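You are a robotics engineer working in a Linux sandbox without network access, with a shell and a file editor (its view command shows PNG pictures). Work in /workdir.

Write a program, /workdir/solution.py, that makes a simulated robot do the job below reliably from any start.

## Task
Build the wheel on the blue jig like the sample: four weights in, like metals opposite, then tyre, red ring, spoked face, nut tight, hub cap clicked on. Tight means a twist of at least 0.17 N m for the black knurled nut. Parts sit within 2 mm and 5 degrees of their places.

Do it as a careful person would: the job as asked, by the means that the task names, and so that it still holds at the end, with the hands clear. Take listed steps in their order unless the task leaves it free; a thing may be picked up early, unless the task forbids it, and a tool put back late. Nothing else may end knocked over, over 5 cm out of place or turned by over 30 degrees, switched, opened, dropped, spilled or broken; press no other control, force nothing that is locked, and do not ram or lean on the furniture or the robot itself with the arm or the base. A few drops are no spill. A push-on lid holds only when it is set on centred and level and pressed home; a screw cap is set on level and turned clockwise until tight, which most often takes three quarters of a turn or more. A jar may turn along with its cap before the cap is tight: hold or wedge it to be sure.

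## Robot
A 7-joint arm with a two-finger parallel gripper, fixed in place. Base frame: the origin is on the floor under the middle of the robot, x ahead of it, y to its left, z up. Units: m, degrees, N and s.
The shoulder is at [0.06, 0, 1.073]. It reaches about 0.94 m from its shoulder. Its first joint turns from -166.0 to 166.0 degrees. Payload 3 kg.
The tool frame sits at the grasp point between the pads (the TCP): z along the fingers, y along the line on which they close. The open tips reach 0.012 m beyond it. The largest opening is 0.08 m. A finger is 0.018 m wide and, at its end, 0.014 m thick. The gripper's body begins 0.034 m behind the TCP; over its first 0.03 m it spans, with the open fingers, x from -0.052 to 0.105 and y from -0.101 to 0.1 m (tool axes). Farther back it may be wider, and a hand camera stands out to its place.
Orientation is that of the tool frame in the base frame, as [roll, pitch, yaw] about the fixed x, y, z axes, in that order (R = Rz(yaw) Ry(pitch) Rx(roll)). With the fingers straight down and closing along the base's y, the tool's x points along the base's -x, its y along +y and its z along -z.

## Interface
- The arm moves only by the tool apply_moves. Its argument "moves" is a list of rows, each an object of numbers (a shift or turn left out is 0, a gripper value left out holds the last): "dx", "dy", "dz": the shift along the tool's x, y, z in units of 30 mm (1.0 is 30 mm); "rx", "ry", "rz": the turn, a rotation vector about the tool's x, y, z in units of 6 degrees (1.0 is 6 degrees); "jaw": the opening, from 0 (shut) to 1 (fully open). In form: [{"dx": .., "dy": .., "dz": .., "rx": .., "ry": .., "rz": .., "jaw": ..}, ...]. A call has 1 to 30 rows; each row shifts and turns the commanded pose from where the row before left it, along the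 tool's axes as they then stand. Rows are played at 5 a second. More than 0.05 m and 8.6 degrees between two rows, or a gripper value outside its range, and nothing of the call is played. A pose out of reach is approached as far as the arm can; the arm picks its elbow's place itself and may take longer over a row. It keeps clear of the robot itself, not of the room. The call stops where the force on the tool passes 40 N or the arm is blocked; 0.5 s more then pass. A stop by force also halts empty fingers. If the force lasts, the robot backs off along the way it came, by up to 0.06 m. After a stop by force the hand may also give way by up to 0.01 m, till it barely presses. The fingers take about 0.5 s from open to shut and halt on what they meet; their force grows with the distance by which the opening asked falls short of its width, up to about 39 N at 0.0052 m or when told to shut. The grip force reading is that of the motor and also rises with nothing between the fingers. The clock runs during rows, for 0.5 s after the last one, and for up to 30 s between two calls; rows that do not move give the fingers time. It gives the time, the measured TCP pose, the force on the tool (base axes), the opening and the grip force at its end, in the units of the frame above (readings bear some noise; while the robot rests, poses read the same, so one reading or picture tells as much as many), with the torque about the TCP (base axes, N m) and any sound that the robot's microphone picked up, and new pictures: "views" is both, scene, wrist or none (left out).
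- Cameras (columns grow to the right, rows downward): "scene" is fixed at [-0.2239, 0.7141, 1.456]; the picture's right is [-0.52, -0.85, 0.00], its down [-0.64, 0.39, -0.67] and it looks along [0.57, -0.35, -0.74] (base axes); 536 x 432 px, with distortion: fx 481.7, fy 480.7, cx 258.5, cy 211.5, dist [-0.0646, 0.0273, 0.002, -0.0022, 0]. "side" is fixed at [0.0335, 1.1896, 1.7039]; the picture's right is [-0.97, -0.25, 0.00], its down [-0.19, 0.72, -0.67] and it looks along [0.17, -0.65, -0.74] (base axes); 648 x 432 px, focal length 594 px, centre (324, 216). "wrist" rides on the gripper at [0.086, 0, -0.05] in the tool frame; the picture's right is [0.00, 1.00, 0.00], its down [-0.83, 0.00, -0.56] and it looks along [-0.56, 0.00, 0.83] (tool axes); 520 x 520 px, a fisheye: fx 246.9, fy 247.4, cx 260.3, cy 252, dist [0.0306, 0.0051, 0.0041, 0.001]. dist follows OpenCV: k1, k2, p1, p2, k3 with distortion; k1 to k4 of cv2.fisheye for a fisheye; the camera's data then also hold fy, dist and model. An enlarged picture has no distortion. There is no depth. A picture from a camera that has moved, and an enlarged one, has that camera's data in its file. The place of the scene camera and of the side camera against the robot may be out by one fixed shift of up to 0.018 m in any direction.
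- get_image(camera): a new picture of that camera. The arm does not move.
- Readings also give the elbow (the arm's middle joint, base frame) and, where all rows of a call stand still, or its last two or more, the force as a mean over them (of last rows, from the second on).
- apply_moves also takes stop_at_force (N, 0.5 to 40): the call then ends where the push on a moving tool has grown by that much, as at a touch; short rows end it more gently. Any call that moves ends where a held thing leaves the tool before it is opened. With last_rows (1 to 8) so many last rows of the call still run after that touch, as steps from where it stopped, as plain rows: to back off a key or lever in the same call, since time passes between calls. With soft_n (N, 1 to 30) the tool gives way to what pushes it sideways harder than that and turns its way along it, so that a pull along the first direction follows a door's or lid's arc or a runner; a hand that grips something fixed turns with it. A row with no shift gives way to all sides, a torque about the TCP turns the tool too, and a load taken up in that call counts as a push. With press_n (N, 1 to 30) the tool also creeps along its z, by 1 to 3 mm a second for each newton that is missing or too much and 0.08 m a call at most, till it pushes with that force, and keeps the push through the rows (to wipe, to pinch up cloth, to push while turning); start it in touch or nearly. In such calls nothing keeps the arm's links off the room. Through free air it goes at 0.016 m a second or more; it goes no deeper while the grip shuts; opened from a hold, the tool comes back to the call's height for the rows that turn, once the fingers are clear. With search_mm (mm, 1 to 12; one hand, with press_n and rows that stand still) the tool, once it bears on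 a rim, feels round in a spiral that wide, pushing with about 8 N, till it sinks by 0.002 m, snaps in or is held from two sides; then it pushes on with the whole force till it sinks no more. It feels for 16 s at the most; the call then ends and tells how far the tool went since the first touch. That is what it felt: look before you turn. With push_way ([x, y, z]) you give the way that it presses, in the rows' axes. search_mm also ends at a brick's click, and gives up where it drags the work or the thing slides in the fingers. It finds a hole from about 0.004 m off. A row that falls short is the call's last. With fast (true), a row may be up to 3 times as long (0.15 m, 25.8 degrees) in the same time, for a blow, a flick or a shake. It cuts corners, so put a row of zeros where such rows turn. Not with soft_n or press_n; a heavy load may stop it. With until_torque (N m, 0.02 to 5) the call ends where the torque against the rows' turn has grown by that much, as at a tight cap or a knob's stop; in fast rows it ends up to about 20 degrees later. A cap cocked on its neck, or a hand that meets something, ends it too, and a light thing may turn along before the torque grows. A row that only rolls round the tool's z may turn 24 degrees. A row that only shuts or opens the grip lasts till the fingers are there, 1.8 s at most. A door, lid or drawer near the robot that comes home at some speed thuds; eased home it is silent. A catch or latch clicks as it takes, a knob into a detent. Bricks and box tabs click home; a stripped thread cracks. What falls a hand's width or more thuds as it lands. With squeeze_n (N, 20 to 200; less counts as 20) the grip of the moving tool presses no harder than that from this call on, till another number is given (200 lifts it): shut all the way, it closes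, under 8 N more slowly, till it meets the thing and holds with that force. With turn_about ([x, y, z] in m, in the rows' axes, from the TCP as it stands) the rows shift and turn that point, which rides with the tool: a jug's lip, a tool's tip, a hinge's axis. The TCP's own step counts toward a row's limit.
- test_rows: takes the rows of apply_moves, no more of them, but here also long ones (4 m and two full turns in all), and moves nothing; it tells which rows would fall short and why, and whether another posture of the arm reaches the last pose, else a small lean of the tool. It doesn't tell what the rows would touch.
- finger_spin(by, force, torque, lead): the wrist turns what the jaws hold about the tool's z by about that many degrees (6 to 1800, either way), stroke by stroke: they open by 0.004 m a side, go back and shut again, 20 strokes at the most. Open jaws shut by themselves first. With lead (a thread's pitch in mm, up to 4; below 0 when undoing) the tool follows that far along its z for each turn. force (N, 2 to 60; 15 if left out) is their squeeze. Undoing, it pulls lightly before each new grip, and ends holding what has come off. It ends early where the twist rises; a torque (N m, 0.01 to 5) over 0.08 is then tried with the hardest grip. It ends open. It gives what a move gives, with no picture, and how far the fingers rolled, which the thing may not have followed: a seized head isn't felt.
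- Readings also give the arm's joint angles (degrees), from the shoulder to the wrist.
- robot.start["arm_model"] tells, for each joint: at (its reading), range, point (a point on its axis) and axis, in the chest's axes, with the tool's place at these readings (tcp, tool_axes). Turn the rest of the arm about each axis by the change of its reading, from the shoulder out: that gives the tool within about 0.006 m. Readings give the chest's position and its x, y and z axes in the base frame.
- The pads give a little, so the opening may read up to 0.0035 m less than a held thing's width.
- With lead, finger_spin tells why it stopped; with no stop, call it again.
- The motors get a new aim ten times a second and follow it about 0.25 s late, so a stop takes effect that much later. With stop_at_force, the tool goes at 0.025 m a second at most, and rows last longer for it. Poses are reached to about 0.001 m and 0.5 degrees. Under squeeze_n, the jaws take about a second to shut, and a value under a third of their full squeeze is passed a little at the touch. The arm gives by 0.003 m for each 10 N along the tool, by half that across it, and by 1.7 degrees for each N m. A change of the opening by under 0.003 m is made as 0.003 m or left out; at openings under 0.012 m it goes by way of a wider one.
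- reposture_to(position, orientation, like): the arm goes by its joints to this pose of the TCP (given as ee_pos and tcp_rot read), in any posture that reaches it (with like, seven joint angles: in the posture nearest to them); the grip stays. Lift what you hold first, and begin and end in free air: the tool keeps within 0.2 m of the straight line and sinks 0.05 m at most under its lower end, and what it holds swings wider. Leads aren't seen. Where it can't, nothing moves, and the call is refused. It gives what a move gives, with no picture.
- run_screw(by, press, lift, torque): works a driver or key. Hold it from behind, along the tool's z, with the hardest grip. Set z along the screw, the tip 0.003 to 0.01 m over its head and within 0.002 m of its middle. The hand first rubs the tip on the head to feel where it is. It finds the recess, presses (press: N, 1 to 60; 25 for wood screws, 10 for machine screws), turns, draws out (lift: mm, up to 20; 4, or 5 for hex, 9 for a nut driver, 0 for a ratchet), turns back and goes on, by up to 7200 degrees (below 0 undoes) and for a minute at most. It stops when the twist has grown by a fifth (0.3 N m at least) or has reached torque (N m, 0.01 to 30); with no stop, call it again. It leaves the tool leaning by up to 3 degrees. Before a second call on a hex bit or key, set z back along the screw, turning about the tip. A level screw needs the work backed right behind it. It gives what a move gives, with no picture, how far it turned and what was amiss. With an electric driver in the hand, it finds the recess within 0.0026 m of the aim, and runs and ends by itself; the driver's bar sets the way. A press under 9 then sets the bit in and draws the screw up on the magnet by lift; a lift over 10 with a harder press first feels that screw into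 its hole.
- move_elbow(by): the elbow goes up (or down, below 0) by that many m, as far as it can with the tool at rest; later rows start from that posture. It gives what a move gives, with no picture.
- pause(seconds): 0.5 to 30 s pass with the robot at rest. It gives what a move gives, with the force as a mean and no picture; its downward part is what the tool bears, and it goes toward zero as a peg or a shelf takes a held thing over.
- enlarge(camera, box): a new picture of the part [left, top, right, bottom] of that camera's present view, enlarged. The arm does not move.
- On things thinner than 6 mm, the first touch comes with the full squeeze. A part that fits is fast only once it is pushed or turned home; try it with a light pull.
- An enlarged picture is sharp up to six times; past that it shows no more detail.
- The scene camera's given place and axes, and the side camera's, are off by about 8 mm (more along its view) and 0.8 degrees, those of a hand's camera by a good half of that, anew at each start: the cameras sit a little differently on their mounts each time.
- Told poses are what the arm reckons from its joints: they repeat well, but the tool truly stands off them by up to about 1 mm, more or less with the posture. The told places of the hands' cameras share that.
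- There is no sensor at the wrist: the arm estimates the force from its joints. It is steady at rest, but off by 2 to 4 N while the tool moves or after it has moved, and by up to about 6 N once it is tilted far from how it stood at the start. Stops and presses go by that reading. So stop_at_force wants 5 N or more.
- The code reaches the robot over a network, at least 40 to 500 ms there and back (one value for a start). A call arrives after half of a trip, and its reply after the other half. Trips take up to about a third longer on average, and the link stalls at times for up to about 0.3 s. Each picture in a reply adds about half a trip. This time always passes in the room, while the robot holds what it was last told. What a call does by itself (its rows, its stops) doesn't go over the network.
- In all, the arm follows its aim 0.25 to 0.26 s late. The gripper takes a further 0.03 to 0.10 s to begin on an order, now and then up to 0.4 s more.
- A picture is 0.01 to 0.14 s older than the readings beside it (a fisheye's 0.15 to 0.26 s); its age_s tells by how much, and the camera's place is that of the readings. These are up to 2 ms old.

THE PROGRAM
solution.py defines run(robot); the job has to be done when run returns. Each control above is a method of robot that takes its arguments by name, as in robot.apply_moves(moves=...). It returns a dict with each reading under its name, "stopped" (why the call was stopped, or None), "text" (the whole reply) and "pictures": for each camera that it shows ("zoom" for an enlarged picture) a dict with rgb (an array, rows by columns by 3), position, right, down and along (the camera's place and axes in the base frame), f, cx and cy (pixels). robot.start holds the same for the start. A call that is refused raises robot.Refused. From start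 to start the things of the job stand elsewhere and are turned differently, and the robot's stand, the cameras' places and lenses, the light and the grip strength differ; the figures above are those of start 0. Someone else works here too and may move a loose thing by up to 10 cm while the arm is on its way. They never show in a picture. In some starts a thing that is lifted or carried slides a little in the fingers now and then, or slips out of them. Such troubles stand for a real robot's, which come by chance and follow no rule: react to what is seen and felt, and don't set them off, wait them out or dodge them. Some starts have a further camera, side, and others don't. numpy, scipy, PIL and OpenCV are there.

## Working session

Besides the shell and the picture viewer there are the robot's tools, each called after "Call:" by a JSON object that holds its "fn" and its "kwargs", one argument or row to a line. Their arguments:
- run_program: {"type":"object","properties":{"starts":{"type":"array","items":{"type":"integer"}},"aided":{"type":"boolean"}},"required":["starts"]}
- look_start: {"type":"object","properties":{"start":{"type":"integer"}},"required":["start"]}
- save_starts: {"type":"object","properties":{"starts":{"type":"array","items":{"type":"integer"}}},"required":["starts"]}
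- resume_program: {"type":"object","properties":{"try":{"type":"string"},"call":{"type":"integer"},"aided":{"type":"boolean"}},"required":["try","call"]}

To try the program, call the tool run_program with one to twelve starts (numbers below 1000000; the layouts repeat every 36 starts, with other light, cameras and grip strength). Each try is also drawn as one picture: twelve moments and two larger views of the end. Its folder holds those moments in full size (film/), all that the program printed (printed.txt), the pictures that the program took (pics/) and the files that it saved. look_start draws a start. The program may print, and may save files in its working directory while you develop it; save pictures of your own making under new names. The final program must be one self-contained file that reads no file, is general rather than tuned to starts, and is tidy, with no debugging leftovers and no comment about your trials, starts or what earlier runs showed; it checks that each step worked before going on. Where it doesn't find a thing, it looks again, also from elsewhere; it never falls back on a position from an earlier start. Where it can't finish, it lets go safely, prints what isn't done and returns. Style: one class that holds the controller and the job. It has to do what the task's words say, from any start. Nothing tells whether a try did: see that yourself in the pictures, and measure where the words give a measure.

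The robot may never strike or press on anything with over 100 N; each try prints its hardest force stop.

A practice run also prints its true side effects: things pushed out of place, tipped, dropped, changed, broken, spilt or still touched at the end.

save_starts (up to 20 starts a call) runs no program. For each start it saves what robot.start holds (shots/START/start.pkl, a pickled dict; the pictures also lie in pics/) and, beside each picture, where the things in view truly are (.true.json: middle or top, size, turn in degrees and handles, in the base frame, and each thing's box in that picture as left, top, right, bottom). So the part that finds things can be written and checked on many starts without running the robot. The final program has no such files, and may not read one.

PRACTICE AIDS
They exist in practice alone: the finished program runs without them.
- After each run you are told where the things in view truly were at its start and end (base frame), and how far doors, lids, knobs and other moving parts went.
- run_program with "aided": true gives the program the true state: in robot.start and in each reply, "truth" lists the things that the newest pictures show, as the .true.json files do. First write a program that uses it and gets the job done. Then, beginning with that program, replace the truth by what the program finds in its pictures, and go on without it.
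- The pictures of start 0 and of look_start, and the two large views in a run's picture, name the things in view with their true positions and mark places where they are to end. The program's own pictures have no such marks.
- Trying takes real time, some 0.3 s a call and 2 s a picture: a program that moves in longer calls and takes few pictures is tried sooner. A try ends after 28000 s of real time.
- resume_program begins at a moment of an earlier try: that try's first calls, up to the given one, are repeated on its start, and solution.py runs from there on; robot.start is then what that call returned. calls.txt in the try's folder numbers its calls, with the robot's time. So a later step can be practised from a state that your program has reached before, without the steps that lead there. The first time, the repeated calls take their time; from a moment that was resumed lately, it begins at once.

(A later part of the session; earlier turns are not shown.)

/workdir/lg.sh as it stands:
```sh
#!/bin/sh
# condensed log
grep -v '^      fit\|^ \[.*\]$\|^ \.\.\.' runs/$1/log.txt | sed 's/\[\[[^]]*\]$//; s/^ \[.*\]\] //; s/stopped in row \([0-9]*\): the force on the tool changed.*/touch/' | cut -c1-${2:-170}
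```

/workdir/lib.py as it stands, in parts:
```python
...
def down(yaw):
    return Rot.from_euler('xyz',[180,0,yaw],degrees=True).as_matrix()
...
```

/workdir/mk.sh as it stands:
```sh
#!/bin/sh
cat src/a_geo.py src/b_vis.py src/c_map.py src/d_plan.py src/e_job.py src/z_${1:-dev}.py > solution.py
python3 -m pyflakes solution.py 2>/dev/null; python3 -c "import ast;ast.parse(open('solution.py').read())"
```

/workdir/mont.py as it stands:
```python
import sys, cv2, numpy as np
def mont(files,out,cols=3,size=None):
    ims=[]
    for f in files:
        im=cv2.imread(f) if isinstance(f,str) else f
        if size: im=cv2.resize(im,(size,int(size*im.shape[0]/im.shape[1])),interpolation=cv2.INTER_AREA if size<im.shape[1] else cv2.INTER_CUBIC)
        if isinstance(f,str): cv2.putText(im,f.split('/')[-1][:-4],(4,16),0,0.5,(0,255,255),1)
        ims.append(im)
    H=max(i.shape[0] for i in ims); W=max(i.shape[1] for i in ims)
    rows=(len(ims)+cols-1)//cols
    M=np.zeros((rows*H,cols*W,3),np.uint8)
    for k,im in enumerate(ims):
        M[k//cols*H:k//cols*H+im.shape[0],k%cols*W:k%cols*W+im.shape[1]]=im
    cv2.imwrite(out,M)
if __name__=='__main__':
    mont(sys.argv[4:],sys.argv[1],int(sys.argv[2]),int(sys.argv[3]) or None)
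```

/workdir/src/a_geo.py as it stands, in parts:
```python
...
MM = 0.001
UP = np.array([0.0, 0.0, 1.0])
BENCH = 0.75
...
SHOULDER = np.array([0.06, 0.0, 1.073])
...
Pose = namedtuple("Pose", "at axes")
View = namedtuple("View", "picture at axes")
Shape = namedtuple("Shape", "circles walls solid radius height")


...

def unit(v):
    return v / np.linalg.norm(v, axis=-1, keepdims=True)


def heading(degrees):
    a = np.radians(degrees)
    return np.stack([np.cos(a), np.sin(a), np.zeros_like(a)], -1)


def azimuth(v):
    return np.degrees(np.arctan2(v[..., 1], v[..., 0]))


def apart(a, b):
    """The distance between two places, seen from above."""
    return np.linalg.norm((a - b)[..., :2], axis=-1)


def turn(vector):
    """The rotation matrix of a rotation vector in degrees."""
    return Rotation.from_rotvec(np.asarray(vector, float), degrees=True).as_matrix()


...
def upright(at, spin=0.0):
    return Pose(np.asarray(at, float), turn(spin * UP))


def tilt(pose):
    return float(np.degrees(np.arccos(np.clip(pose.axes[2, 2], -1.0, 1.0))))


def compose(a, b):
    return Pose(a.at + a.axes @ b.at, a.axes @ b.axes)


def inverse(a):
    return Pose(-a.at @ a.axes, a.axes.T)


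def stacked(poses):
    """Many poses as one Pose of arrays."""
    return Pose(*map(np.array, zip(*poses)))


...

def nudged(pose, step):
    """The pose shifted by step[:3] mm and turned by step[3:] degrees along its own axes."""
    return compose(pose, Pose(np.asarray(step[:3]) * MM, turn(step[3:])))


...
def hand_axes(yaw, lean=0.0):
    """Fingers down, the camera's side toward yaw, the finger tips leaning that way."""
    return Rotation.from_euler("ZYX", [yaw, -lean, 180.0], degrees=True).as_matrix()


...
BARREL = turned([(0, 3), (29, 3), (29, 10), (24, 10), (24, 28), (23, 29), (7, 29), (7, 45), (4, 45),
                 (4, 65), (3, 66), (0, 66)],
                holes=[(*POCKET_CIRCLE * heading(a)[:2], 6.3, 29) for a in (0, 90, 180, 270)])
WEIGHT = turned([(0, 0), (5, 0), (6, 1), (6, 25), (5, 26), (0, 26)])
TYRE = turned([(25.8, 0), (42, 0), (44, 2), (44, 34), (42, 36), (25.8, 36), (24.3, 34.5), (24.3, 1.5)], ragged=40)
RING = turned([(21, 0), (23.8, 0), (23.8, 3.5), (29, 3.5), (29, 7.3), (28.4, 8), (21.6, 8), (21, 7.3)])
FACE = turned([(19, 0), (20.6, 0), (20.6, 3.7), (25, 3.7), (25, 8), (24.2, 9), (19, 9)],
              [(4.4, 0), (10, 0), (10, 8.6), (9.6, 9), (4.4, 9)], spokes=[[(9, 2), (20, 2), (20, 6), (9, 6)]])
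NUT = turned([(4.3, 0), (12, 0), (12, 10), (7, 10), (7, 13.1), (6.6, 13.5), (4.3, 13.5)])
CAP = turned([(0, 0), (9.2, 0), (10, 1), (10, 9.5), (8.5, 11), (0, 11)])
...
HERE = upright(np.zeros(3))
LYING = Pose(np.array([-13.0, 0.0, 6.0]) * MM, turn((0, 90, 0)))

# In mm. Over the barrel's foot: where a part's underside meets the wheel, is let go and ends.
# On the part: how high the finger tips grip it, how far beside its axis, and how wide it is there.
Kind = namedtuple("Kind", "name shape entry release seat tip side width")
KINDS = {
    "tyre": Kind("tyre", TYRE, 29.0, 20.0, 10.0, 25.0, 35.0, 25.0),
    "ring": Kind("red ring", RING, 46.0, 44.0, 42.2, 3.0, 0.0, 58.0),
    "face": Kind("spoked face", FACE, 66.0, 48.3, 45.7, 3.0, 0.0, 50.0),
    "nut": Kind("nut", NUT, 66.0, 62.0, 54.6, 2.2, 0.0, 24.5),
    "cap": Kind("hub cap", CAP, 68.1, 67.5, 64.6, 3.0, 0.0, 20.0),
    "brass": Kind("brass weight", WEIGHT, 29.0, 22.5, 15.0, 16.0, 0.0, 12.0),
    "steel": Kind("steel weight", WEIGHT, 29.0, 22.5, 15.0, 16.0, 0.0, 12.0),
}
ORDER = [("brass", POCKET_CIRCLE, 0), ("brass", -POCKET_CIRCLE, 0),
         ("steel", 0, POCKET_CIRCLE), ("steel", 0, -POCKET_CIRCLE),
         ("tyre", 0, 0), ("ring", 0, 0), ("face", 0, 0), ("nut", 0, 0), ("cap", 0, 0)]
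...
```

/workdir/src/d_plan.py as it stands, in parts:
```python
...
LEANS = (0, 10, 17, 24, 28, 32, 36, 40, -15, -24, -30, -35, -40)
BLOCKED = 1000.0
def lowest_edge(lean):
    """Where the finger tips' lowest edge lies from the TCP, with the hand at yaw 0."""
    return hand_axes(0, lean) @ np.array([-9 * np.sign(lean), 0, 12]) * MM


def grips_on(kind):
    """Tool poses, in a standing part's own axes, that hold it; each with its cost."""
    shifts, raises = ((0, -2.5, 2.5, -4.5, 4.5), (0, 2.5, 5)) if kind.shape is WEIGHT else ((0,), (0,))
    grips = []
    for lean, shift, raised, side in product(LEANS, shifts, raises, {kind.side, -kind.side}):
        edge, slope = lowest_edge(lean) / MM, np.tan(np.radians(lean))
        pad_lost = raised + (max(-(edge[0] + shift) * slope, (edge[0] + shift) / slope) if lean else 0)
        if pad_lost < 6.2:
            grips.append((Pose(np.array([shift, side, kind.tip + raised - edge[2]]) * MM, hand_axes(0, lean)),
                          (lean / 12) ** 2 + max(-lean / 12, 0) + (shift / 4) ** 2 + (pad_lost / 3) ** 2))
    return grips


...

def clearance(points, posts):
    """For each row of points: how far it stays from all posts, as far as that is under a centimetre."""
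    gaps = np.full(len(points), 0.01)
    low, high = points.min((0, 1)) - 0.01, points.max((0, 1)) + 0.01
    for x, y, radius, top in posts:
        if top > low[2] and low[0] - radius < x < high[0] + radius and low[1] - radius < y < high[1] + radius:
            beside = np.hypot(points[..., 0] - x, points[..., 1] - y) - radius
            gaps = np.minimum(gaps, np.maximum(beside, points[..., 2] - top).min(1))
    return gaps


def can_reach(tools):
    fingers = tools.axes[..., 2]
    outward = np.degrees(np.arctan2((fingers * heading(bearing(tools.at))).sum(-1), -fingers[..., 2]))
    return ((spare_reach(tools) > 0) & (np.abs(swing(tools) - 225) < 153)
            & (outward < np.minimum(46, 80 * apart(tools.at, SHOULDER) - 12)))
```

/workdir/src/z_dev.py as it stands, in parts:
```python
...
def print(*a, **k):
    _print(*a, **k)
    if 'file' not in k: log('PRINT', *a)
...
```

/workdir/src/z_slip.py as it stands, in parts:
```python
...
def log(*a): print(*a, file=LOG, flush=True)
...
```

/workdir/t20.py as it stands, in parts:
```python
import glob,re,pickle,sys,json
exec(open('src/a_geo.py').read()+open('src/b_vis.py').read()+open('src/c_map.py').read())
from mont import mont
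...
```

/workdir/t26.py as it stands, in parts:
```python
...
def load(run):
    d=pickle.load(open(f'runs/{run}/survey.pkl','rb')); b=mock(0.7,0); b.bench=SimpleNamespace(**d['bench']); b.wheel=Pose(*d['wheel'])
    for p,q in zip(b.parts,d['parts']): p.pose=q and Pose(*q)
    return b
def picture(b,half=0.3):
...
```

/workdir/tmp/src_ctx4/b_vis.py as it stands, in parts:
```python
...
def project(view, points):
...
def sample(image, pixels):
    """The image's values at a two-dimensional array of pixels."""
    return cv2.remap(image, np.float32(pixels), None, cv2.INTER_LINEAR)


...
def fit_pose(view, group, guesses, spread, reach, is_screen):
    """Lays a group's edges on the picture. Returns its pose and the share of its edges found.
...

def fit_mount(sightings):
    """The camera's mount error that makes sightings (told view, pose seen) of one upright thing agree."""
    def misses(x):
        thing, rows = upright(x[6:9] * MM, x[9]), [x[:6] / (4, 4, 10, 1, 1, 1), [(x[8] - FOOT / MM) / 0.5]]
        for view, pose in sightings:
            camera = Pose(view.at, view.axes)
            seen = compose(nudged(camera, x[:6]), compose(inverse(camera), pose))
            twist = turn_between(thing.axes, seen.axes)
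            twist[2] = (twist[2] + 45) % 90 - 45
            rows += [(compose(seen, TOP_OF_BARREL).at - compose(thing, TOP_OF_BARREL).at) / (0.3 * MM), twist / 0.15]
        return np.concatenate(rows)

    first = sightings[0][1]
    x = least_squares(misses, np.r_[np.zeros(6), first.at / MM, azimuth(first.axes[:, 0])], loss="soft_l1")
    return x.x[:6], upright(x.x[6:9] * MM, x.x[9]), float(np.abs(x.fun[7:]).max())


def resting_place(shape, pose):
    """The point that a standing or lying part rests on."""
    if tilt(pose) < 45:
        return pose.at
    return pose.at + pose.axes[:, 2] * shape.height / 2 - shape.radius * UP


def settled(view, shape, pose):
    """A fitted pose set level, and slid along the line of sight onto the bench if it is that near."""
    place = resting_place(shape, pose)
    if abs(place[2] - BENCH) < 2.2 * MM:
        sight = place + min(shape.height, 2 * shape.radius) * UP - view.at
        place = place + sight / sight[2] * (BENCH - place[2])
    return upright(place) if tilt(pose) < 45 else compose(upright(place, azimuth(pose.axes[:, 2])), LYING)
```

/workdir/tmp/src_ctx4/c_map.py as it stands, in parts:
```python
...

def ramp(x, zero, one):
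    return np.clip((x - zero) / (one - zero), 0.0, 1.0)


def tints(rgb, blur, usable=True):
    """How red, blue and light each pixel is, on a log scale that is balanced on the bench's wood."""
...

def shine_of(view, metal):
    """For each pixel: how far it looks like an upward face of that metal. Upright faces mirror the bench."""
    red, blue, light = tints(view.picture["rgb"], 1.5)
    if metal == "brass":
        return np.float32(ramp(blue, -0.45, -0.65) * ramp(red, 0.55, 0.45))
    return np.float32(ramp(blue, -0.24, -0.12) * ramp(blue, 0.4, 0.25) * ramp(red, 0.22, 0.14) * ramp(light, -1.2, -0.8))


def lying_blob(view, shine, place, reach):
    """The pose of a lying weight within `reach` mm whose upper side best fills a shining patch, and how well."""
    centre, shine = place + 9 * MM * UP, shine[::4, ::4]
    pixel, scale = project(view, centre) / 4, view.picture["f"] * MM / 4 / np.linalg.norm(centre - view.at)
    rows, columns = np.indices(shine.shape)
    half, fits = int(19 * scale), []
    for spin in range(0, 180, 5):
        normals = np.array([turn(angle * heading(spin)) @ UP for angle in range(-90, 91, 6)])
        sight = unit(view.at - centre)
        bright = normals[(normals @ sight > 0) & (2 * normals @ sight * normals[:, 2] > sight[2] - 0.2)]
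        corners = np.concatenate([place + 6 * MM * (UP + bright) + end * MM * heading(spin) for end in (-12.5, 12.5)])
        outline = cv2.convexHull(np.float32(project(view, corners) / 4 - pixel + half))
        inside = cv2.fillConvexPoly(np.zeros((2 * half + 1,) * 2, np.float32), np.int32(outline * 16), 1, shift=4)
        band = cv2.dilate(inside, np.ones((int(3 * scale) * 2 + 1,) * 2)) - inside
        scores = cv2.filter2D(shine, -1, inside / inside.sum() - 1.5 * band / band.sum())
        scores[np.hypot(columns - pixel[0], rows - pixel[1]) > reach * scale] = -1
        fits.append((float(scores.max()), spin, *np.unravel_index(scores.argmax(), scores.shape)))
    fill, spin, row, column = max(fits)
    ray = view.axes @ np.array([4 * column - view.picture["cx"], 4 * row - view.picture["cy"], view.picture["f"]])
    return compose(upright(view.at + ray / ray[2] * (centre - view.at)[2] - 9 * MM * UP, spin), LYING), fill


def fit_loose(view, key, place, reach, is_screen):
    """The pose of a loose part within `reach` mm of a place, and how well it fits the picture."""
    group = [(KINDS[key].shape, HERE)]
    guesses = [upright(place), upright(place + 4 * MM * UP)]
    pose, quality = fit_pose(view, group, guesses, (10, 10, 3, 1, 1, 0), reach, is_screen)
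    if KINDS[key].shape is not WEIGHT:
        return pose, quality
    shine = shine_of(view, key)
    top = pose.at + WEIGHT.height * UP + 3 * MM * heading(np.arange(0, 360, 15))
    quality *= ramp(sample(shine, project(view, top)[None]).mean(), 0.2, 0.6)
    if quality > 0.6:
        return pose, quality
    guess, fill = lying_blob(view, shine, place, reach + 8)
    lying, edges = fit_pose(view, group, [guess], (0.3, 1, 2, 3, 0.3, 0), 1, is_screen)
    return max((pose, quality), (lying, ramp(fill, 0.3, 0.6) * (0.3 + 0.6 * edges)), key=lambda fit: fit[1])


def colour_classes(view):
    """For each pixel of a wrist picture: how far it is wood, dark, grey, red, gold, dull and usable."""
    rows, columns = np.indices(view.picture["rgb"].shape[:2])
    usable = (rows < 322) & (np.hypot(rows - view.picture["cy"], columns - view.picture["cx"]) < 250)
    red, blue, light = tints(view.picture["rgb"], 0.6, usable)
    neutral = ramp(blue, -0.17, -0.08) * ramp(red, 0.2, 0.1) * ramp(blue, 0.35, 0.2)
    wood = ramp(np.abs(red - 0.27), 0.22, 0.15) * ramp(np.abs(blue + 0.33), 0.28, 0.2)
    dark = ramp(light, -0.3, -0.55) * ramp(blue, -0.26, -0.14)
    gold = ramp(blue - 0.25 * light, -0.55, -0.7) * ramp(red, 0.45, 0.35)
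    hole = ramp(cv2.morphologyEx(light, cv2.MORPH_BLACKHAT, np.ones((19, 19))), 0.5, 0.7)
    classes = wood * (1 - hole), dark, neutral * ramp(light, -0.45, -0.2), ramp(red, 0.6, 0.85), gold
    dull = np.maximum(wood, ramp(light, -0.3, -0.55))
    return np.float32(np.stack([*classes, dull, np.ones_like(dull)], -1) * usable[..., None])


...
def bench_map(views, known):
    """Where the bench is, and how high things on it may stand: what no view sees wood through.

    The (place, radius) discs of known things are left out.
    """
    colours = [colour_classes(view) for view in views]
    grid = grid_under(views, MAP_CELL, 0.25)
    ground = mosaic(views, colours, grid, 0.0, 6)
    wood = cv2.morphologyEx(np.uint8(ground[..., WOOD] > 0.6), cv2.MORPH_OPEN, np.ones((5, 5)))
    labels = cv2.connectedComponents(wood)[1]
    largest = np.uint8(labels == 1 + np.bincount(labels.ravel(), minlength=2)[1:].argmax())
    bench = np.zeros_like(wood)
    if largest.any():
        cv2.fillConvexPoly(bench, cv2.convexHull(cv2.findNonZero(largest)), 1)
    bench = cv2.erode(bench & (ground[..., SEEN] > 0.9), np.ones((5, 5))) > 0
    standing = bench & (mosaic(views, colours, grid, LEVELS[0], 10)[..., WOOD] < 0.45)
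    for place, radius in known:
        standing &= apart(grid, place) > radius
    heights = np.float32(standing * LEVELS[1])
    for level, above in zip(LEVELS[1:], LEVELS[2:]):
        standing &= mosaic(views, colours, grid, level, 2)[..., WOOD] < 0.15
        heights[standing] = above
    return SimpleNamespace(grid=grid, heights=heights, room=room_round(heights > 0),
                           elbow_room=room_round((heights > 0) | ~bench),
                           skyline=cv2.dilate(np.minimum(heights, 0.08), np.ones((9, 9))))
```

```bash
cd /workdir && sh lg.sh 021_start69 220 | tail -32; cat t21.py t26.py | head -70
```

```text
   sight nut  8 -> [559.5 726.8 750. ]
      c69 {} at [559.8 727.6 771.6] F [-0.5, 0.3, -0.1] T [0.06, 0.0, -0.17] w 0.0335 0.0 touch
PRINT Trying again: the hand met something beside the nut
   plan nut 
 -> None
106s c70 > set_aside nut
106s c70 > take nut 
   plan nut 
-> cost 63.5 lean 36 grip [ 0.   0.  17.2] swings 358 304 tipped 0
   sight nut  8 -> [559.2 726.9 750. ]
      c75 {} at [558.9 727.2 771.9] F [-0.8, 1.0, 0.6] T [0.11, 0.01, -0.08] w 0.0335 0.0 touch
PRINT Trying again: the hand met something beside the nut
   plan nut 
 -> None
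113s c76 > set_aside nut
113s c76 > take nut 
   plan nut 
-> cost 78.4 lean 36 grip [ 0.   0.  17.2] swings 358 304 tipped 0
   sight nut  8 -> [559.4 727.1 750. ]
      c81 {} at [560.4 728.1 771.9] F [-1.4, 0.6, 2.0] T [0.01, -0.07, -0.11] w 0.0335 0.1 touch
PRINT Trying again: the hand met something beside the nut
   plan nut 
 -> None
120s c82 > set_aside nut
120s c82 > take nut 
   plan nut 
-> cost 93.4 lean 36 grip [ 0.   0.  17.2] swings 358 304 tipped 0
   sight nut  8 -> [559.4 727.  750. ]
      c87 {} at [559.4 727.3 771.9] F [-0.8, 0.9, 1.9] T [0.11, 0.07, -0.08] w 0.0335 0.1 touch
PRINT Giving up: the hand met something beside the nut
PRINT Not done: brass weight, brass weight, steel weight, steel weight, tyre, red ring, spoked face, nut, hub cap
mount [ 3.2  6.9 -1.9 -0.3 -0.3  0.2] wheel [545.4 620.3 765.9] cpu 21.02010224
import pickle,json,sys,time
def log(*a): pass
exec(''.join(open(f'src/{n}.py').read() for n in 'a_geo b_vis c_map d_plan e_job'.split()))
def mock(r,rel,ang=70):
    b=WheelBuilder(SimpleNamespace(start=pickle.load(open(f'shots/0/start.pkl','rb'))))
    b.wheel=upright(polar(ang,r,FOOT),ang+rel)
    xs=np.arange(-1,1,MAP_CELL); grid=np.stack(np.meshgrid(xs,xs,[BENCH]),-1)[:,:,0]; z=np.zeros(grid.shape[:2],np.float32)
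    b.bench=SimpleNamespace(grid=grid,heights=z,room=z+1,elbow_room=z+1,skyline=z)
    return b
if __name__=='__main__':
  for r in (0.84,0.868):
   for rel in (0,15,30,45,-30,-15):
    b=mock(r,rel); print(r,rel)
    for tip,rl in ((16,16),(19,16),(19,21)):
        b.stack=b.stack[:1]; out=[]
        for part in b.parts[:4]:
            part.kind=part.kind._replace(tip=tip,release=rl); part.pose=upright(polar(60,0.62,BENCH)); p=b.plan(part,b.wheel_goals(part)); part.pose=None
            if p: g=compose(p.goal,p.grip); out.append(f'{p.cost:3.0f} lean {yaw_and_lean(g.axes)[1]:2.0f} x {p.grip.at[0]/MM:4.1f} sw {swing(g.at,yaw_and_lean(g.axes)[0]):3.0f}')
            else: out.append('NONE'.ljust(26))
            b.stack.append((WEIGHT,part.seat))
        print('  ',tip,rl,' | '.join(out))
exec(open('t21.py').read().split("if __name__")[0])
from mont import mont
def load(run):
    d=pickle.load(open(f'runs/{run}/survey.pkl','rb')); b=mock(0.7,0); b.bench=SimpleNamespace(**d['bench']); b.wheel=Pose(*d['wheel'])
    for p,q in zip(b.parts,d['parts']): p.pose=q and Pose(*q)
    return b
def picture(b,half=0.3):
    h=b.bench.heights; im=np.zeros(h.shape+(3,),np.uint8)+60
    cols={16:(0,200,0),24:(0,200,200),34:(0,140,255),46:(0,0,255),60:(200,0,200),80:(255,0,0),110:(255,200,0),160:(255,255,255)}
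    for k,c in cols.items(): im[np.abs(h/MM-k)<0.5]=c
    im[(b.bench.elbow_room==0)&(h==0)]=20
    im=cv2.resize(im,None,fx=3,fy=3,interpolation=cv2.INTER_NEAREST); o=b.bench.grid[0,0,:2]
    for x,y,r,t in b.posts()[:-1]: cv2.circle(im,tuple(np.int32((np.array([x,y])-o)/MM)),int(r/MM),(255,255,255),1)
    cv2.circle(im,tuple(np.int32((SHOULDER[:2]-o)/MM)),890,(150,150,150),1)
    c=np.int32((b.wheel.at[:2]-o)/MM); im=cv2.copyMakeBorder(im,600,600,600,600,0)
    return im[c[1]+600-250:c[1]+600+300,c[0]+600-450:c[0]+600+250][::-1].copy()
if __name__=='__main__':
    mont([picture(load(r)) for r in sys.argv[1:]],'tmp/m2.png',2,640)
```

```bash
cd /workdir && ls runs/021_start69 | head -20; ls runs/021_start69/film | head -20; ls shots | tr '\n' ' '; python3 - <<'E'
import json
d=json.load(open('/workdir/shots/33/pics/000_scene.true.json')) if __import__('os').path.exists('/workdir/shots/33/pics/000_scene.true.json') else None
import glob
print(glob.glob('/workdir/shots/33/*')+glob.glob('/workdir/shots/33/pics/*'))
for t in (d if isinstance(d,list) else d.get('things',d)): print({k:v for k,v in t.items() if k!='box'})
E
```

```text
calls.txt
f000.jpg
f000.pkl
f001.jpg
f001.pkl
f002.jpg
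f002.pkl
f003.jpg
f003.pkl
f004.jpg
f004.pkl
f005.jpg
f005.pkl
f006.jpg
f006.pkl
f007.jpg
f007.pkl
f008.jpg
f008.pkl
f009.jpg
00_0s.png
01_11s.png
02_22s.png
03_27s.png
04_45s.png
05_66s.png
06_78s.png
07_89s.png
08_100s.png
09_107s.png
10_119s.png
11_128s.png
0 1 10 11 12 13 14 15 16 17 18 19 2 20 21 22 23 24 25 26 27 28 29 3 30 31 32 33 34 35 4 5 6 7 8 9 ['/workdir/shots/33/start.pkl', '/workdir/shots/33/pics', '/workdir/shots/33/pics/000_wrist.true.json', '/workdir/shots/33/pics/000_scene.png', '/workdir/shots/33/pics/000_side.true.json', '/workdir/shots/33/pics/000_wrist.json', '/workdir/shots/33/pics/000_scene.json', '/workdir/shots/33/pics/000_scene.true.json', '/workdir/shots/33/pics/000_wrist.png', '/workdir/shots/33/pics/000_side.json', '/workdir/shots/33/pics/000_side.png']
{'name': 'brass wheel weight', 'centre': [0.324, 0.597, 0.763], 'size': [0.012, 0.012, 0.026], 'yaw': 53.0, 'tilt': 0, 'foot_top_z': [0.75, 0.776]}
{'name': 'brass wheel weight', 'centre': [0.323, 0.682, 0.763], 'size': [0.012, 0.012, 0.026], 'yaw': -128.0, 'tilt': 0, 'foot_top_z': [0.75, 0.776]}
{'name': 'steel wheel weight', 'centre': [0.273, 0.664, 0.763], 'size': [0.012, 0.012, 0.026], 'yaw': -25.0, 'tilt': 0, 'foot_top_z': [0.75, 0.776]}
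{'name': 'steel wheel weight', 'centre': [0.429, 0.686, 0.763], 'size': [0.012, 0.012, 0.026], 'yaw': -45.0, 'tilt': 0, 'foot_top_z': [0.75, 0.776]}
{'name': 'knobbly crawler tyre', 'centre': [0.438, 0.544, 0.768], 'size': [0.096, 0.096, 0.036], 'yaw': 1.0, 'tilt': 0, 'foot_top_z': [0.75, 0.786]}
{'name': 'red bead ring', 'centre': [0.259, 0.485, 0.754], 'size': [0.058, 0.058, 0.008], 'yaw': -112.0, 'tilt': 0, 'foot_top_z': [0.75, 0.758]}
{'name': 'spoked wheel face', 'centre': [0.266, 0.609, 0.754], 'size': [0.05, 0.05, 0.009], 'yaw': 173.0, 'tilt': 0, 'foot_top_z': [0.75, 0.759]}
{'name': 'black knurled nut', 'centre': [0.559, 0.727, 0.757], 'size': [0.025, 0.025, 0.014], 'yaw': -89.0, 'tilt': 0, 'foot_top_z': [0.75, 0.763]}
{'name': 'yellow hub cap', 'centre': [0.357, 0.519, 0.755], 'size': [0.02, 0.02, 0.011], 'yaw': -81.0, 'tilt': 0, 'foot_top_z': [0.75, 0.761]}
{'name': 'wooden weight block', 'centre': [0.407, 0.658, 0.756], 'size': [0.132, 0.032, 0.013], 'yaw': 0.0, 'tilt': 0, 'foot_top_z': [0.75, 0.763]}
{'name': 'grey rim barrel', 'centre': [0.545, 0.62, 0.799], 'size': [0.058, 0.058, 0.066], 'yaw': 0.0, 'tilt': 0, 'foot_top_z': [0.766, 0.832]}
```

```bash
cd /workdir && python3 t26.py 021_start69 && ls runs/021_start69/pics | head -40 | tr '\n' ' '; grep -n 'fit\|sight' runs/021_start69/log.txt | head -40
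```

```text
000_scene.json 000_scene.png 000_side.json 000_side.png 000_wrist.json 000_wrist.png 002_wrist.json 002_wrist.png 004_wrist.json 004_wrist.png 005_wrist.json 005_wrist.png 006_wrist.json 006_wrist.png 008_wrist.json 008_wrist.png 009_wrist.json 009_wrist.png 010_wrist.json 010_wrist.png 011_wrist.json 011_wrist.png 013_wrist.json 013_wrist.png 014_wrist.json 014_wrist.png 015_wrist.json 015_wrist.png 017_wrist.json 017_wrist.png 018_wrist.json 018_wrist.png 019_wrist.json 019_wrist.png 021_wrist.json 021_wrist.png 023_zoom.json 023_zoom.png 026_zoom.json 026_zoom.png 1:      fit 0 q=0.82 n=623 d [12.5 15.9 -1.7] [ 0.1 -0.5  0. ]
2:      fit 1 q=0.79 n=739 d [-0.9 -1.1 -5.3] [ 0.1 -0.6  0.1]
3:      fit 2 q=0.76 n=739 d [ 3.8 -8.2 -6. ] [-0.4 -0.2  0. ]
4:      fit 3 q=0.73 n=739 d [-7.8 -4.2 -6. ] [-0.2  0.3  0. ]
5:      fit 4 q=0.71 n=755 d [-0.3  0.2 -6.3] [-0.2  0.3  0. ]
6:      fit 5 q=0.65 n=274 d [-0.3  0.7  1.1] [-0.2 -0.  -0. ]
7:   sight tyre  14 -> [439.  544.1 750. ]
8:      fit 6 q=0.74 n=453 d [ 0.6 -0.9 -0.3] [-0.  -0.1  0. ]
9:   sight ring  14 -> [260.1 485.2 750. ]
10:      fit 7 q=0.69 n=443 d [0.6 0.  0. ] [-0.  0.  0.]
11:   sight face  14 -> [267.5 609.8 750. ]
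12:      fit 8 q=0.51 n=259 d [-1.  -0.7  0.7] [-0.2  0.1 -0. ]
13:   sight nut  14 -> [559.8 726.7 750. ]
14:      fit 9 q=0.88 n=131 d [-0.   0.1 -0.3] [-0.1 -0.1  0. ]
15:   sight cap  14 -> [358.2 519.9 750. ]
16:      fit 10 q=0.83 n=103 d [-0.7 -0.3 -0.1] [ 0.1 -0.   0. ]
17:   sight brass  14 -> [323.7 682.  750. ]
18:      fit 11 q=0.86 n=108 d [ 0.1 -1.1 -0.1] [-0.1 -0.1  0. ]
19:   sight brass  14 -> [324.5 597.5 750. ]
20:      fit 12 q=0.09 n=114 d [-9.2 -4.5  0.4] [-0.1 -0.1  0. ]
21:      fit 13 q=0.27 n=142 d [ 0.  -1.5 -0.3] [-1.1 -0.   0. ]
22:   sight steel  14 -> [ 50.1 889.5 756. ]
23:      fit 14 q=0.10 n=116 d [ 5.4 -3.5  0.8] [-0.4 -0.8 -0. ]
24:      fit 15 q=0.33 n=141 d [-0.1  0.8  0. ] [-1.2 -0.   0. ]
25:   sight steel  14 -> [ 48.  890.4 756. ]
460:      fit 16 q=0.49 n=258 d [-0.2  0.3 -0.1] [-0.6  0.5 -0. ]
461:   sight nut  8 -> [559.6 727.1 750. ]
777:      fit 17 q=0.47 n=258 d [-0.1 -0.3 -0. ] [-0.6  0.5 -0. ]
778:   sight nut  8 -> [559.4 726.8 750. ]
1094:      fit 18 q=0.46 n=258 d [0.1 0.  0.4] [-0.6  0.4  0. ]
1095:   sight nut  8 -> [559.5 726.8 750. ]
1411:      fit 19 q=0.48 n=258 d [-0.3  0.2  0.2] [-0.6  0.4 -0. ]
1412:   sight nut  8 -> [559.2 726.9 750. ]
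1728:      fit 20 q=0.51 n=258 d [0.2 0.1 0.1] [-0.5  0.5 -0. ]
1729:   sight nut  8 -> [559.4 727.1 750. ]
2045:      fit 21 q=0.50 n=258 d [ 0.1 -0.1  0.1] [-0.7  0.5 -0. ]
2046:   sight nut  8 -> [559.4 727.  750. ]
```

```bash
cd /workdir && python3 mont.py tmp/m.png 3 520 runs/021_start69/f013.jpg runs/021_start69/pics/010_wrist.png runs/021_start69/pics/005_wrist.png runs/021_start69/pics/011_wrist.png runs/021_start69/f017.jpg runs/021_start69/film/08_100s.png
```

```text
(no output)
```

View /workdir/tmp/m.png

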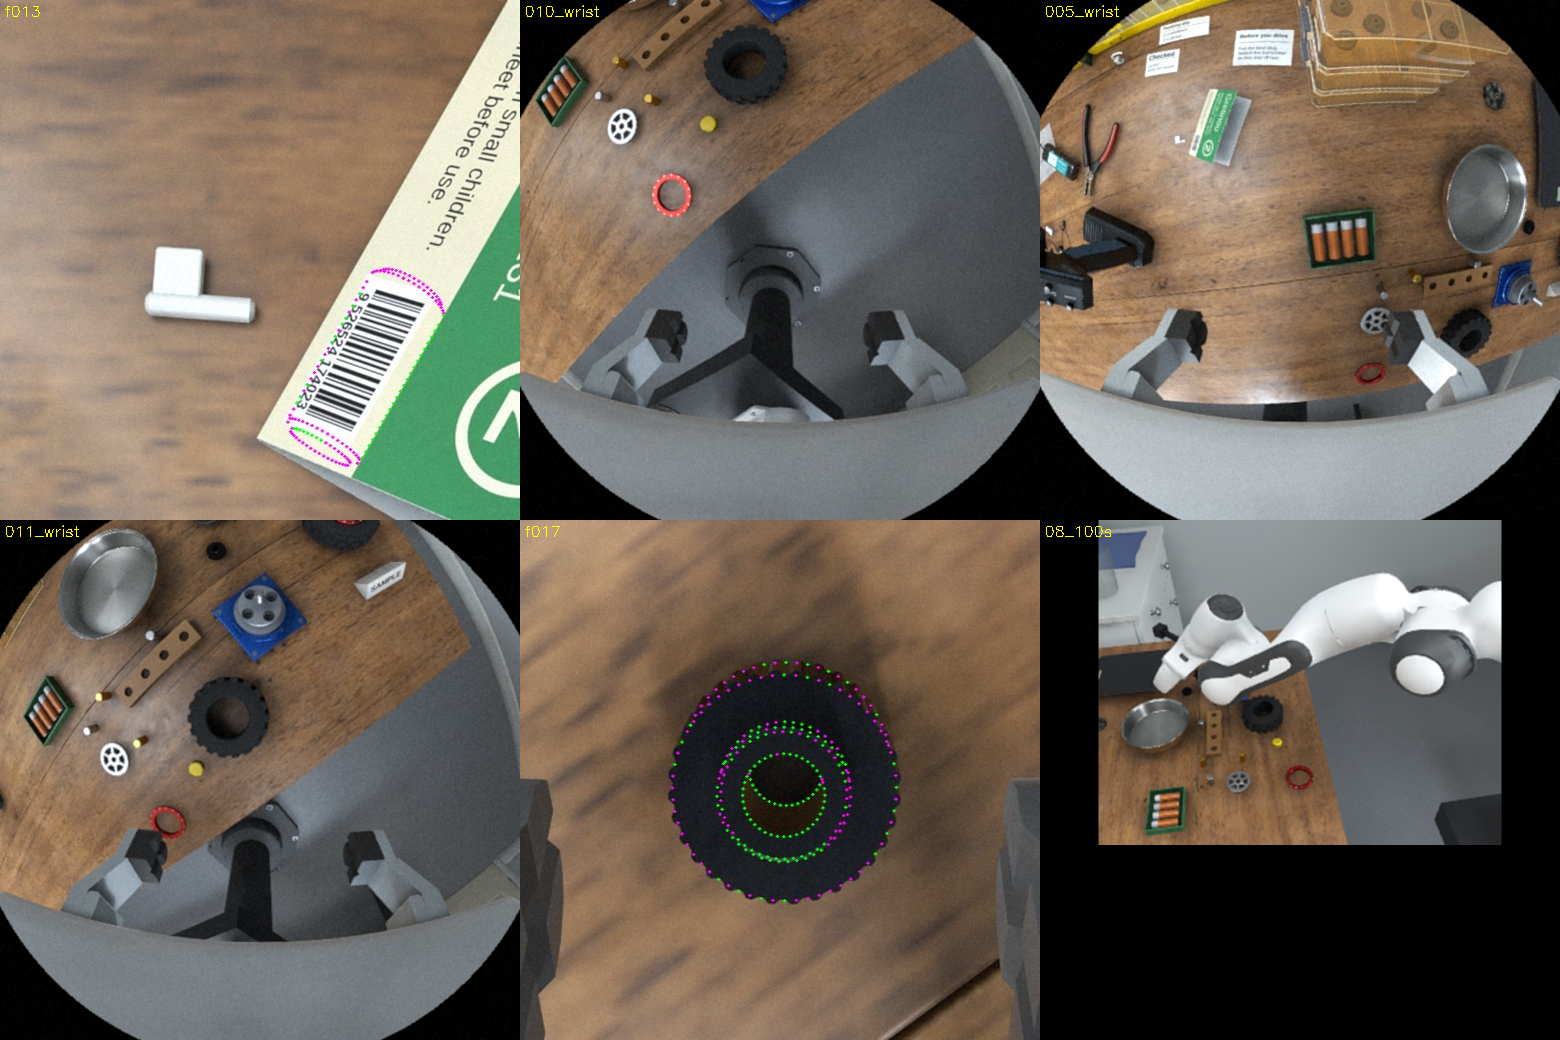

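View /workdir/tmp/m2.png

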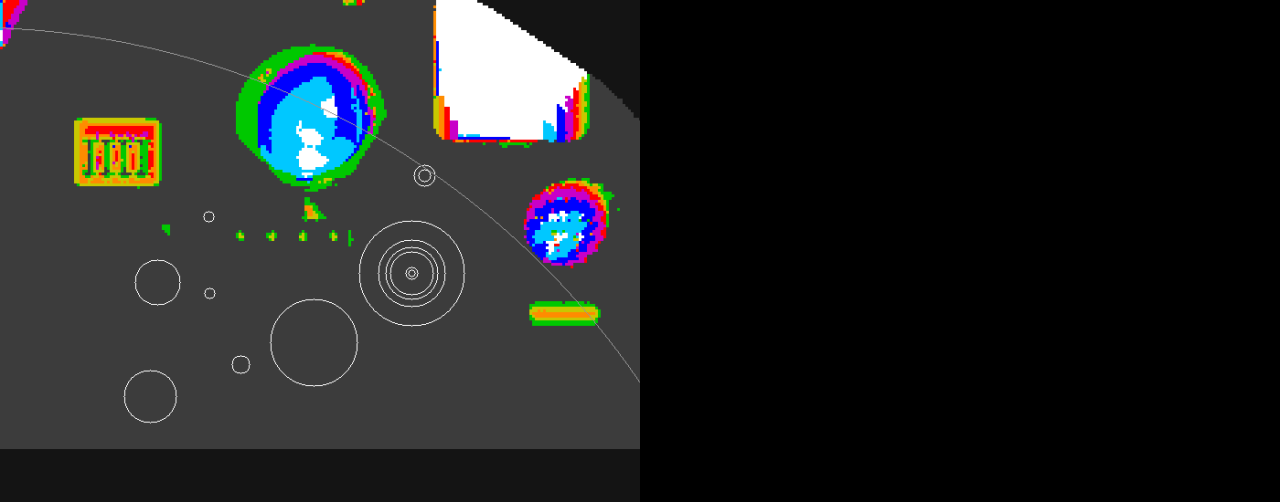

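```bash
cd /workdir && python3 - <<'E'
import json,glob,numpy as np
for s in range(36):
    T={}
    for f in glob.glob(f'shots/{s}/pics/*.true.json'):
        d=json.load(open(f))
        for t in (d if isinstance(d,list) else d.get('things',d)): T[(t['name'],tuple(t['centre']))]=t
    T=list(T.values()); j=[t for t in T if 'barrel' in t['name']]
    if not j: print(s,'no barrel');continue
    j=np.array(j[0]['centre']); P=[t for t in T if 'barrel' not in t['name'] and 'block' not in t['name']]
    r=lambda t:np.hypot(t['centre'][0]-.06,t['centre'][1]); az=lambda c:np.degrees(np.arctan2(c[1],c[0]-.06))
    d=[np.hypot(*(np.array(t['centre'])-j)[:2]) for t in P]; a=[az(t['centre'])-az(j) for t in P]
    print(s,len(P),'jig %.2f d %.2f-%.2f az %d..%d'%(np.hypot(j[0]-.06,j[1]),min(d),max(d),min(a),max(a)),' '.join(f"{t['name'].split()[0] if 'weight' in t['name'] else t['name'].split()[-1]}:{r(t):.2f}" for t in P if r(t)>0.83),end=' | ' if s%2==0 else '\n')
E
```

```text
0 9 jig 0.70 d 0.11-0.32 az -11..26  | 1 no barrel
2 no barrel
3 no barrel
4 no barrel
5 no barrel
6 no barrel
7 no barrel
8 no barrel
9 no barrel
10 9 jig 0.76 d 0.12-0.37 az -10..25  | 11 no barrel
12 no barrel
13 12 jig 0.63 d 0.10-0.33 az -16..27 
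14 no barrel
15 no barrel
16 no barrel
17 no barrel
18 no barrel
19 no barrel
20 no barrel
21 no barrel
22 9 jig 0.79 d 0.13-0.39 az -8..29  | 23 no barrel
24 10 jig 0.75 d 0.11-0.34 az -12..25 cap:0.86 | 25 12 jig 0.73 d 0.16-0.33 az -17..27 wheel:0.87 dish:0.83
26 no barrel
27 no barrel
28 no barrel
29 no barrel
30 no barrel
31 no barrel
32 no barrel
33 9 jig 0.79 d 0.11-0.32 az 3..20 nut:0.88
34 no barrel
35 no barrel
```

```bash
cd /workdir && mkdir -p tmp/src_ctx5 && cp src/* tmp/src_ctx5/ && python3 - <<'E'
import re
def sub(path, old, new, count=1):
    s=open(path).read(); assert s.count(old)>=1, (path, old[:60]); open(path,'w').write(s.replace(old,new,count))
A='src/a_geo.py'
sub(A,'''View = namedtuple("View", "picture at axes")
''','''View = namedtuple("View", "picture at axes")
Grip = namedtuple("Grip", "pose width held cost")
''')
sub(A,'''    return float(np.degrees(np.arccos(np.clip(pose.axes[2, 2], -1.0, 1.0))))
''','''    return np.degrees(np.arccos(np.clip(pose.axes[..., 2, 2], -1.0, 1.0)))
''')
sub(A,'''    return Pose(a.at + a.axes @ b.at, a.axes @ b.axes)
''','''    return Pose(a.at + (a.axes @ b.at[..., None])[..., 0], a.axes @ b.axes)
''')
sub(A,'''def nudged(pose, step):''','''def backed(tool, by):
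    """The tool drawn back from a grip: upward, but along its pads."""
    return Pose(tool.at + by * unit(UP - tool.axes[2, 1] * tool.axes[:, 1]), tool.axes)


def nudged(pose, step):''')
s=open(A).read()
i=s.index('LYING = Pose'); j=s.index('ORDER = [')
s=s[:i]+'''
# In mm. Over the barrel's foot: where a part's underside meets the wheel, is let go and ends.
# On the part: from what height to what height the pads hold it, how far beside its axis, and its width there.
Kind = namedtuple("Kind", "name shape entry release seat tip top side width")
KINDS = {
    "tyre": Kind("tyre", TYRE, 29.0, 20.0, 10.0, 25.0, 36.0, 35.0, 25.0),
    "ring": Kind("red ring", RING, 46.0, 44.0, 42.2, 3.0, 8.0, 0.0, 58.0),
    "face": Kind("spoked face", FACE, 66.0, 48.3, 45.7, 3.0, 8.5, 0.0, 50.0),
    "nut": Kind("nut", NUT, 66.0, 62.0, 54.6, 2.2, 10.0, 0.0, 24.5),
    "cap": Kind("hub cap", CAP, 68.1, 67.5, 64.6, 3.0, 9.5, 0.0, 20.0),
    "brass": Kind("brass weight", WEIGHT, 29.0, 22.5, 15.0, 16.0, 26.0, 0.0, 12.0),
    "steel": Kind("steel weight", WEIGHT, 29.0, 22.5, 15.0, 16.0, 26.0, 0.0, 12.0),
}
'''+s[j:]
s=s.rstrip('\n')+'''


def is_small(shape):
    return shape.radius < 15 * MM


def middle(shape, pose):
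    return pose.at + pose.axes[:, 2] * shape.height / 2


def centred(shape, place, axes):
    """The pose of a part with its middle at a place."""
    return Pose(place - axes[:, 2] * shape.height / 2, axes)


def resting_place(shape, pose):
    """The point under a part's middle, level with its lowest edge."""
    lowest = min(z * pose.axes[2, 2] - r * np.hypot(*pose.axes[2, :2]) for _, _, r, z in shape.circles)
    return np.r_[middle(shape, pose)[:2], pose.at[2] + lowest * MM]


def resting(shape, tipped):
    """The pose of a part that rests on the origin, tipped by some degrees: 90 lies, 180 is upside down."""
    pose = Pose(np.zeros(3), turn((0, tipped, 0)))
    return Pose(-resting_place(shape, pose), pose.axes)


def levelled(shape, pose, place):
    """A part set down at a place, in the stable posture nearest to its pose."""
    return compose(upright(place, azimuth(pose.axes[:, 2])), resting(shape, 90 * round(tilt(pose) / 90)))


def every_way(shape):
    """The axes that a dropped part may come to rest with."""
    steepest = 90 if shape is WEIGHT else 180 if is_small(shape) else 36
    return [turn(tipped * heading(way)) for tipped in range(0, steepest + 1, 15 if is_small(shape) else 9)
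            for way in np.linspace(0, 360, 1 + int(22 * np.sin(np.radians(tipped))), endpoint=False)]
'''
open(A,'w').write(s)

B='src/b_vis.py'
s=open(B).read()
i=s.index('def fit_mount'); j=s.index('def resting_place')
s=s[:i]+'''def fit_twice(looks, shape, guesses, reach):
    """The pose of a part that a look from the side and one from above agree on, or None."""
    poses, planes, top = [], [], upright(shape.height * UP)
    for view, is_screen in looks:
        pose, quality = fit_pose(view, [(shape, HERE)], poses or guesses, (3, 3, 2, 3, 3, 0), reach, is_screen)
        if quality < 0.35:
            return None
        poses.append(pose)
        sight = unit(compose(pose, top).at - view.at)
        planes.append(np.eye(3) - np.outer(sight, sight))
    feet = np.concatenate([plane @ compose(pose, top).at for plane, pose in zip(planes, poses)])
    point, misses, *_ = np.linalg.lstsq(np.concatenate(planes), feet, rcond=None)
    return compose(Pose(point, poses[0].axes), inverse(top)) if misses.sum() < (1.5 * MM) ** 2 else None


def changed_spot(befores, afters, foot, size):
    """Where round the wheel's foot a thing of some size has appeared between two sets of views, and how clearly."""
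    steps = np.arange(-70, 71, 2)
    grid = foot + MM * np.stack(np.meshgrid(steps, steps, steps[30:]), -1).reshape(len(steps), -1, 3)
    score = 1.0
    for before, after in zip(befores, afters):
        old, new = (np.log(cv2.GaussianBlur(np.float32(view.picture["rgb"]), (0, 0), 1) + 15) for view in (before, after))
        change = np.abs(new - old - np.median(new - old, (0, 1))).max(-1)
        change = cv2.morphologyEx(np.float32(ramp(change, 0.08, 0.25)), cv2.MORPH_OPEN, np.ones((3, 3)))
        blur = 0.8 * size * after.picture["f"] / np.linalg.norm(foot + 0.04 * UP - after.at)
        score = score * sample(cv2.GaussianBlur(change, (0, 0), blur), project(after, grid))
    return grid[np.unravel_index(score.argmax(), score.shape)], float(np.sqrt(score.max()))


'''+s[i:j]+'''def settled(view, shape, pose):
    """A fitted pose set level, and slid along the line of sight onto the bench if it is that near."""
    place = resting_place(shape, pose)
    if abs(place[2] - BENCH) < 2.2 * MM:
        sight = place + min(shape.height, 2 * shape.radius) * UP - view.at
        place = place + sight / sight[2] * (BENCH - place[2])
    return levelled(shape, pose, place)
'''
open(B,'w').write(s)

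C='src/c_map.py'
sub(C,'''def ramp(x, zero, one):
    return np.clip((x - zero) / (one - zero), 0.0, 1.0)


''','')
sub(A,'''def unit(v):''','''def ramp(x, zero, one):
    return np.clip((x - zero) / (one - zero), 0.0, 1.0)


def unit(v):''')
sub(C,'''def shine_of(view, metal):''','''def woodness(red, blue):
    return np.float32(ramp(np.abs(red - 0.27), 0.22, 0.15) * ramp(np.abs(blue + 0.33), 0.28, 0.2))


def shine_of(view, metal):''')
sub(C,'''    return compose(upright(view.at + ray / ray[2] * (centre - view.at)[2] - 9 * MM * UP, spin), LYING), fill
''','''    place = view.at + ray / ray[2] * (centre - view.at)[2] - 9 * MM * UP
    surround = place + (heading(np.arange(0, 360, 6)) * (20, 12, 0)) @ turn(spin * UP).T * MM
    on_wood = sample(woodness(*tints(view.picture["rgb"], 1.5)[:2]), project(view, surround)[None]).mean()
    return compose(upright(place, spin), resting(WEIGHT, 90)), ramp(fill, 0.3, 0.6) * ramp(on_wood, 0.25, 0.45)
''')
sub(C,'''    """The pose of a lying weight within `reach` mm whose upper side best fills a shining patch, and how well."""''',
'''    """The pose of a lying weight within `reach` mm that best fills a shining patch on the wood, and how well."""''')
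sub(C,'''(lying, ramp(fill, 0.3, 0.6) * (0.3 + 0.6 * edges))''','''(lying, fill * (0.3 + 0.6 * edges))''')
sub(C,'''    wood = ramp(np.abs(red - 0.27), 0.22, 0.15) * ramp(np.abs(blue + 0.33), 0.28, 0.2)
    dark''','''    wood = woodness(red, blue)
    dark''')
sub(C,'np.ones((9, 9))))','np.ones((11, 11))))')

D='src/d_plan.py'
s=open(D).read()
i=s.index('def grips_on(kind)'); j=s.index('def clearance')
s=s[:i]+'''def grip_on(kind, posture, yaw, lean, x, y, tip):
    """The grip on a part in some posture with the TCP over x, y and the finger tips at height `tip` (mm)."""
    tool = Pose(np.array([x, y, tip]) * MM - lowest_edge(lean)[2] * UP, hand_axes(yaw, lean))
    pose = compose(inverse(posture), tool)
    wall = (np.linspace(0, kind.top, 100)[:, None] * MM * UP - pose.at) @ pose.axes / MM
    held = kind.top * np.mean((np.abs(wall[:, 0]) < 9) & (wall[:, 2] < 12))
    lost = max(1 - held / (kind.top - kind.tip), 0)
    cost = (lean / 12) ** 2 + max(-lean / 12, 0) + (x / 4) ** 2 + (lost / 0.3) ** 2
    return Grip(pose, kind.shape.height / MM if yaw % 180 else kind.width, held, cost if lost < 0.63 else BLOCKED)


def standing_grips(kind, raises=(0, 0.25, 0.5)):
    shifts = (0, -2.5, 2.5, -4.5, 4.5) if kind.shape is WEIGHT else (0,)
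    return [grip_on(kind, HERE, 0, lean, shift, side, kind.tip + raised * (kind.top - kind.tip))
            for lean, shift, side, raised in product(LEANS, shifts, {kind.side, -kind.side}, raises)]


def fallen_grips(kind):
    """Grips on a small part that lies or is upside down; those that lean far can turn it by a quarter."""
    lying, height = resting(kind.shape, 90), kind.shape.height / MM
    across = product((0, 180), (0, 20, 35, -26, -31, 45, 50), (0, 16 - height / 2, height / 2 - 16), (0,))
    by_the_ends = product((90, 270), (0, 20, 35), (0,), (0, -4.5, 4.5))
    return ([grip_on(kind, lying, *way, 1.5) for way in (*across, *by_the_ends)]
            + [grip_on(kind, resting(kind.shape, 180), 0, lean, 0, 0, 3) for lean in (0, 17, 30, 36)])


def all_round(places, step=6, postures=(HERE,)):
    """The poses of a part in some postures at some places, turned all the way round in steps."""
    return stacked(compose(upright(place, spin), posture)
                   for place, spin, posture in product(np.atleast_2d(places), range(0, 360, step), postures))


def posts_of(shape, pose):
    """Upright cylinders (x, y, radius, top) that take in a part."""
    if tilt(pose) > 10:
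        centres = pose.at + np.outer((0.15, 0.5, 0.85), shape.height * pose.axes[:, 2])
        return [(x, y, shape.radius + MM, z + shape.radius) for x, y, z in centres]
    steps = {BARREL.height: [(44, -6), (37, 6), (29, 10), (24, 29), (7, 45), (4, 66)],
             TYRE.height: [(48, 36)], NUT.height: [(12.3, 10), (7, 13.5)]}
    posts = [(*pose.at[:2], r * MM, pose.at[2] + z * MM)
             for r, z in steps.get(shape.height, [(shape.radius / MM, shape.height / MM)])]
    if shape is BARREL:
        corners = pose.at + 40 * MM * heading(np.arange(45, 360, 90)) @ pose.axes.T
        posts += [(x, y, 17 * MM, z - 6 * MM) for x, y, z in corners]
    return posts


'''+s[j:]
s=s.replace('''            & (outward < np.minimum(46, 80 * apart(tools.at, SHOULDER) - 12)))''','''            & (outward < np.minimum(46, 80 * apart(tools.at, SHOULDER) - 12))
            & (fingers[..., 2] < -0.45) & (np.abs(tools.axes[..., 2, 1]) < 0.6))''')
open(D,'w').write(s)
E
grep -n 'LYING\|middle(\|grips_on\|proud\|kind.width' src/e_job.py | cut -c1-60
```

```text
14:                                      pose=None, seen_at=
45:            if self.holding and self.reading["grip_width"
194:        taken = [(middle(other), other.kind.shape.radius
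206:        missing = [part for part in self.parts if not pa
231:        known = [(middle(part), part.kind.shape.radius +
271:            grips = grips_on_lying()
272:            starts = stacked(compose(upright(middle(part
275:            grips, starts = grips_on(part.kind), all_rou
277:        wide, shut = (finger_points(part.kind.width * MM
316:        opening = (part.kind.width + 9) * MM
337:        if not -3.5 < self.reading["grip_width"] / MM - 
370:            goal, _ = self.best_pose(goals, self.grip, f
387:        for postures in ([HERE],) if tilt(part.pose) < 4
422:        fingers = finger_points(kind.width * MM, 4 * MM)
465:        for grip, cost in grips_on(nut.kind):
492:        self.travel(lifted(stroke[0], max(nut.proud, 0) 
493:        while nut.proud > -3.5 * THREAD_PITCH:
494:            poses = [lifted(tool, max(nut.proud - drop, 
496:            twists = [self.twist([pose], 1) for pose in 
498:            nut.proud -= drops[-1]
501:            self.play([lifted(tool, max(nut.proud, 0) * 
523:        if part.proud is None:
529:            part.proud = kind.release - kind.seat
538:            part.proud = None
543:                part.proud = miss[2]
545:                part.proud, part.pose = None, pose
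557:            self.put_down(self.bench_goals(self.tool.at,
```

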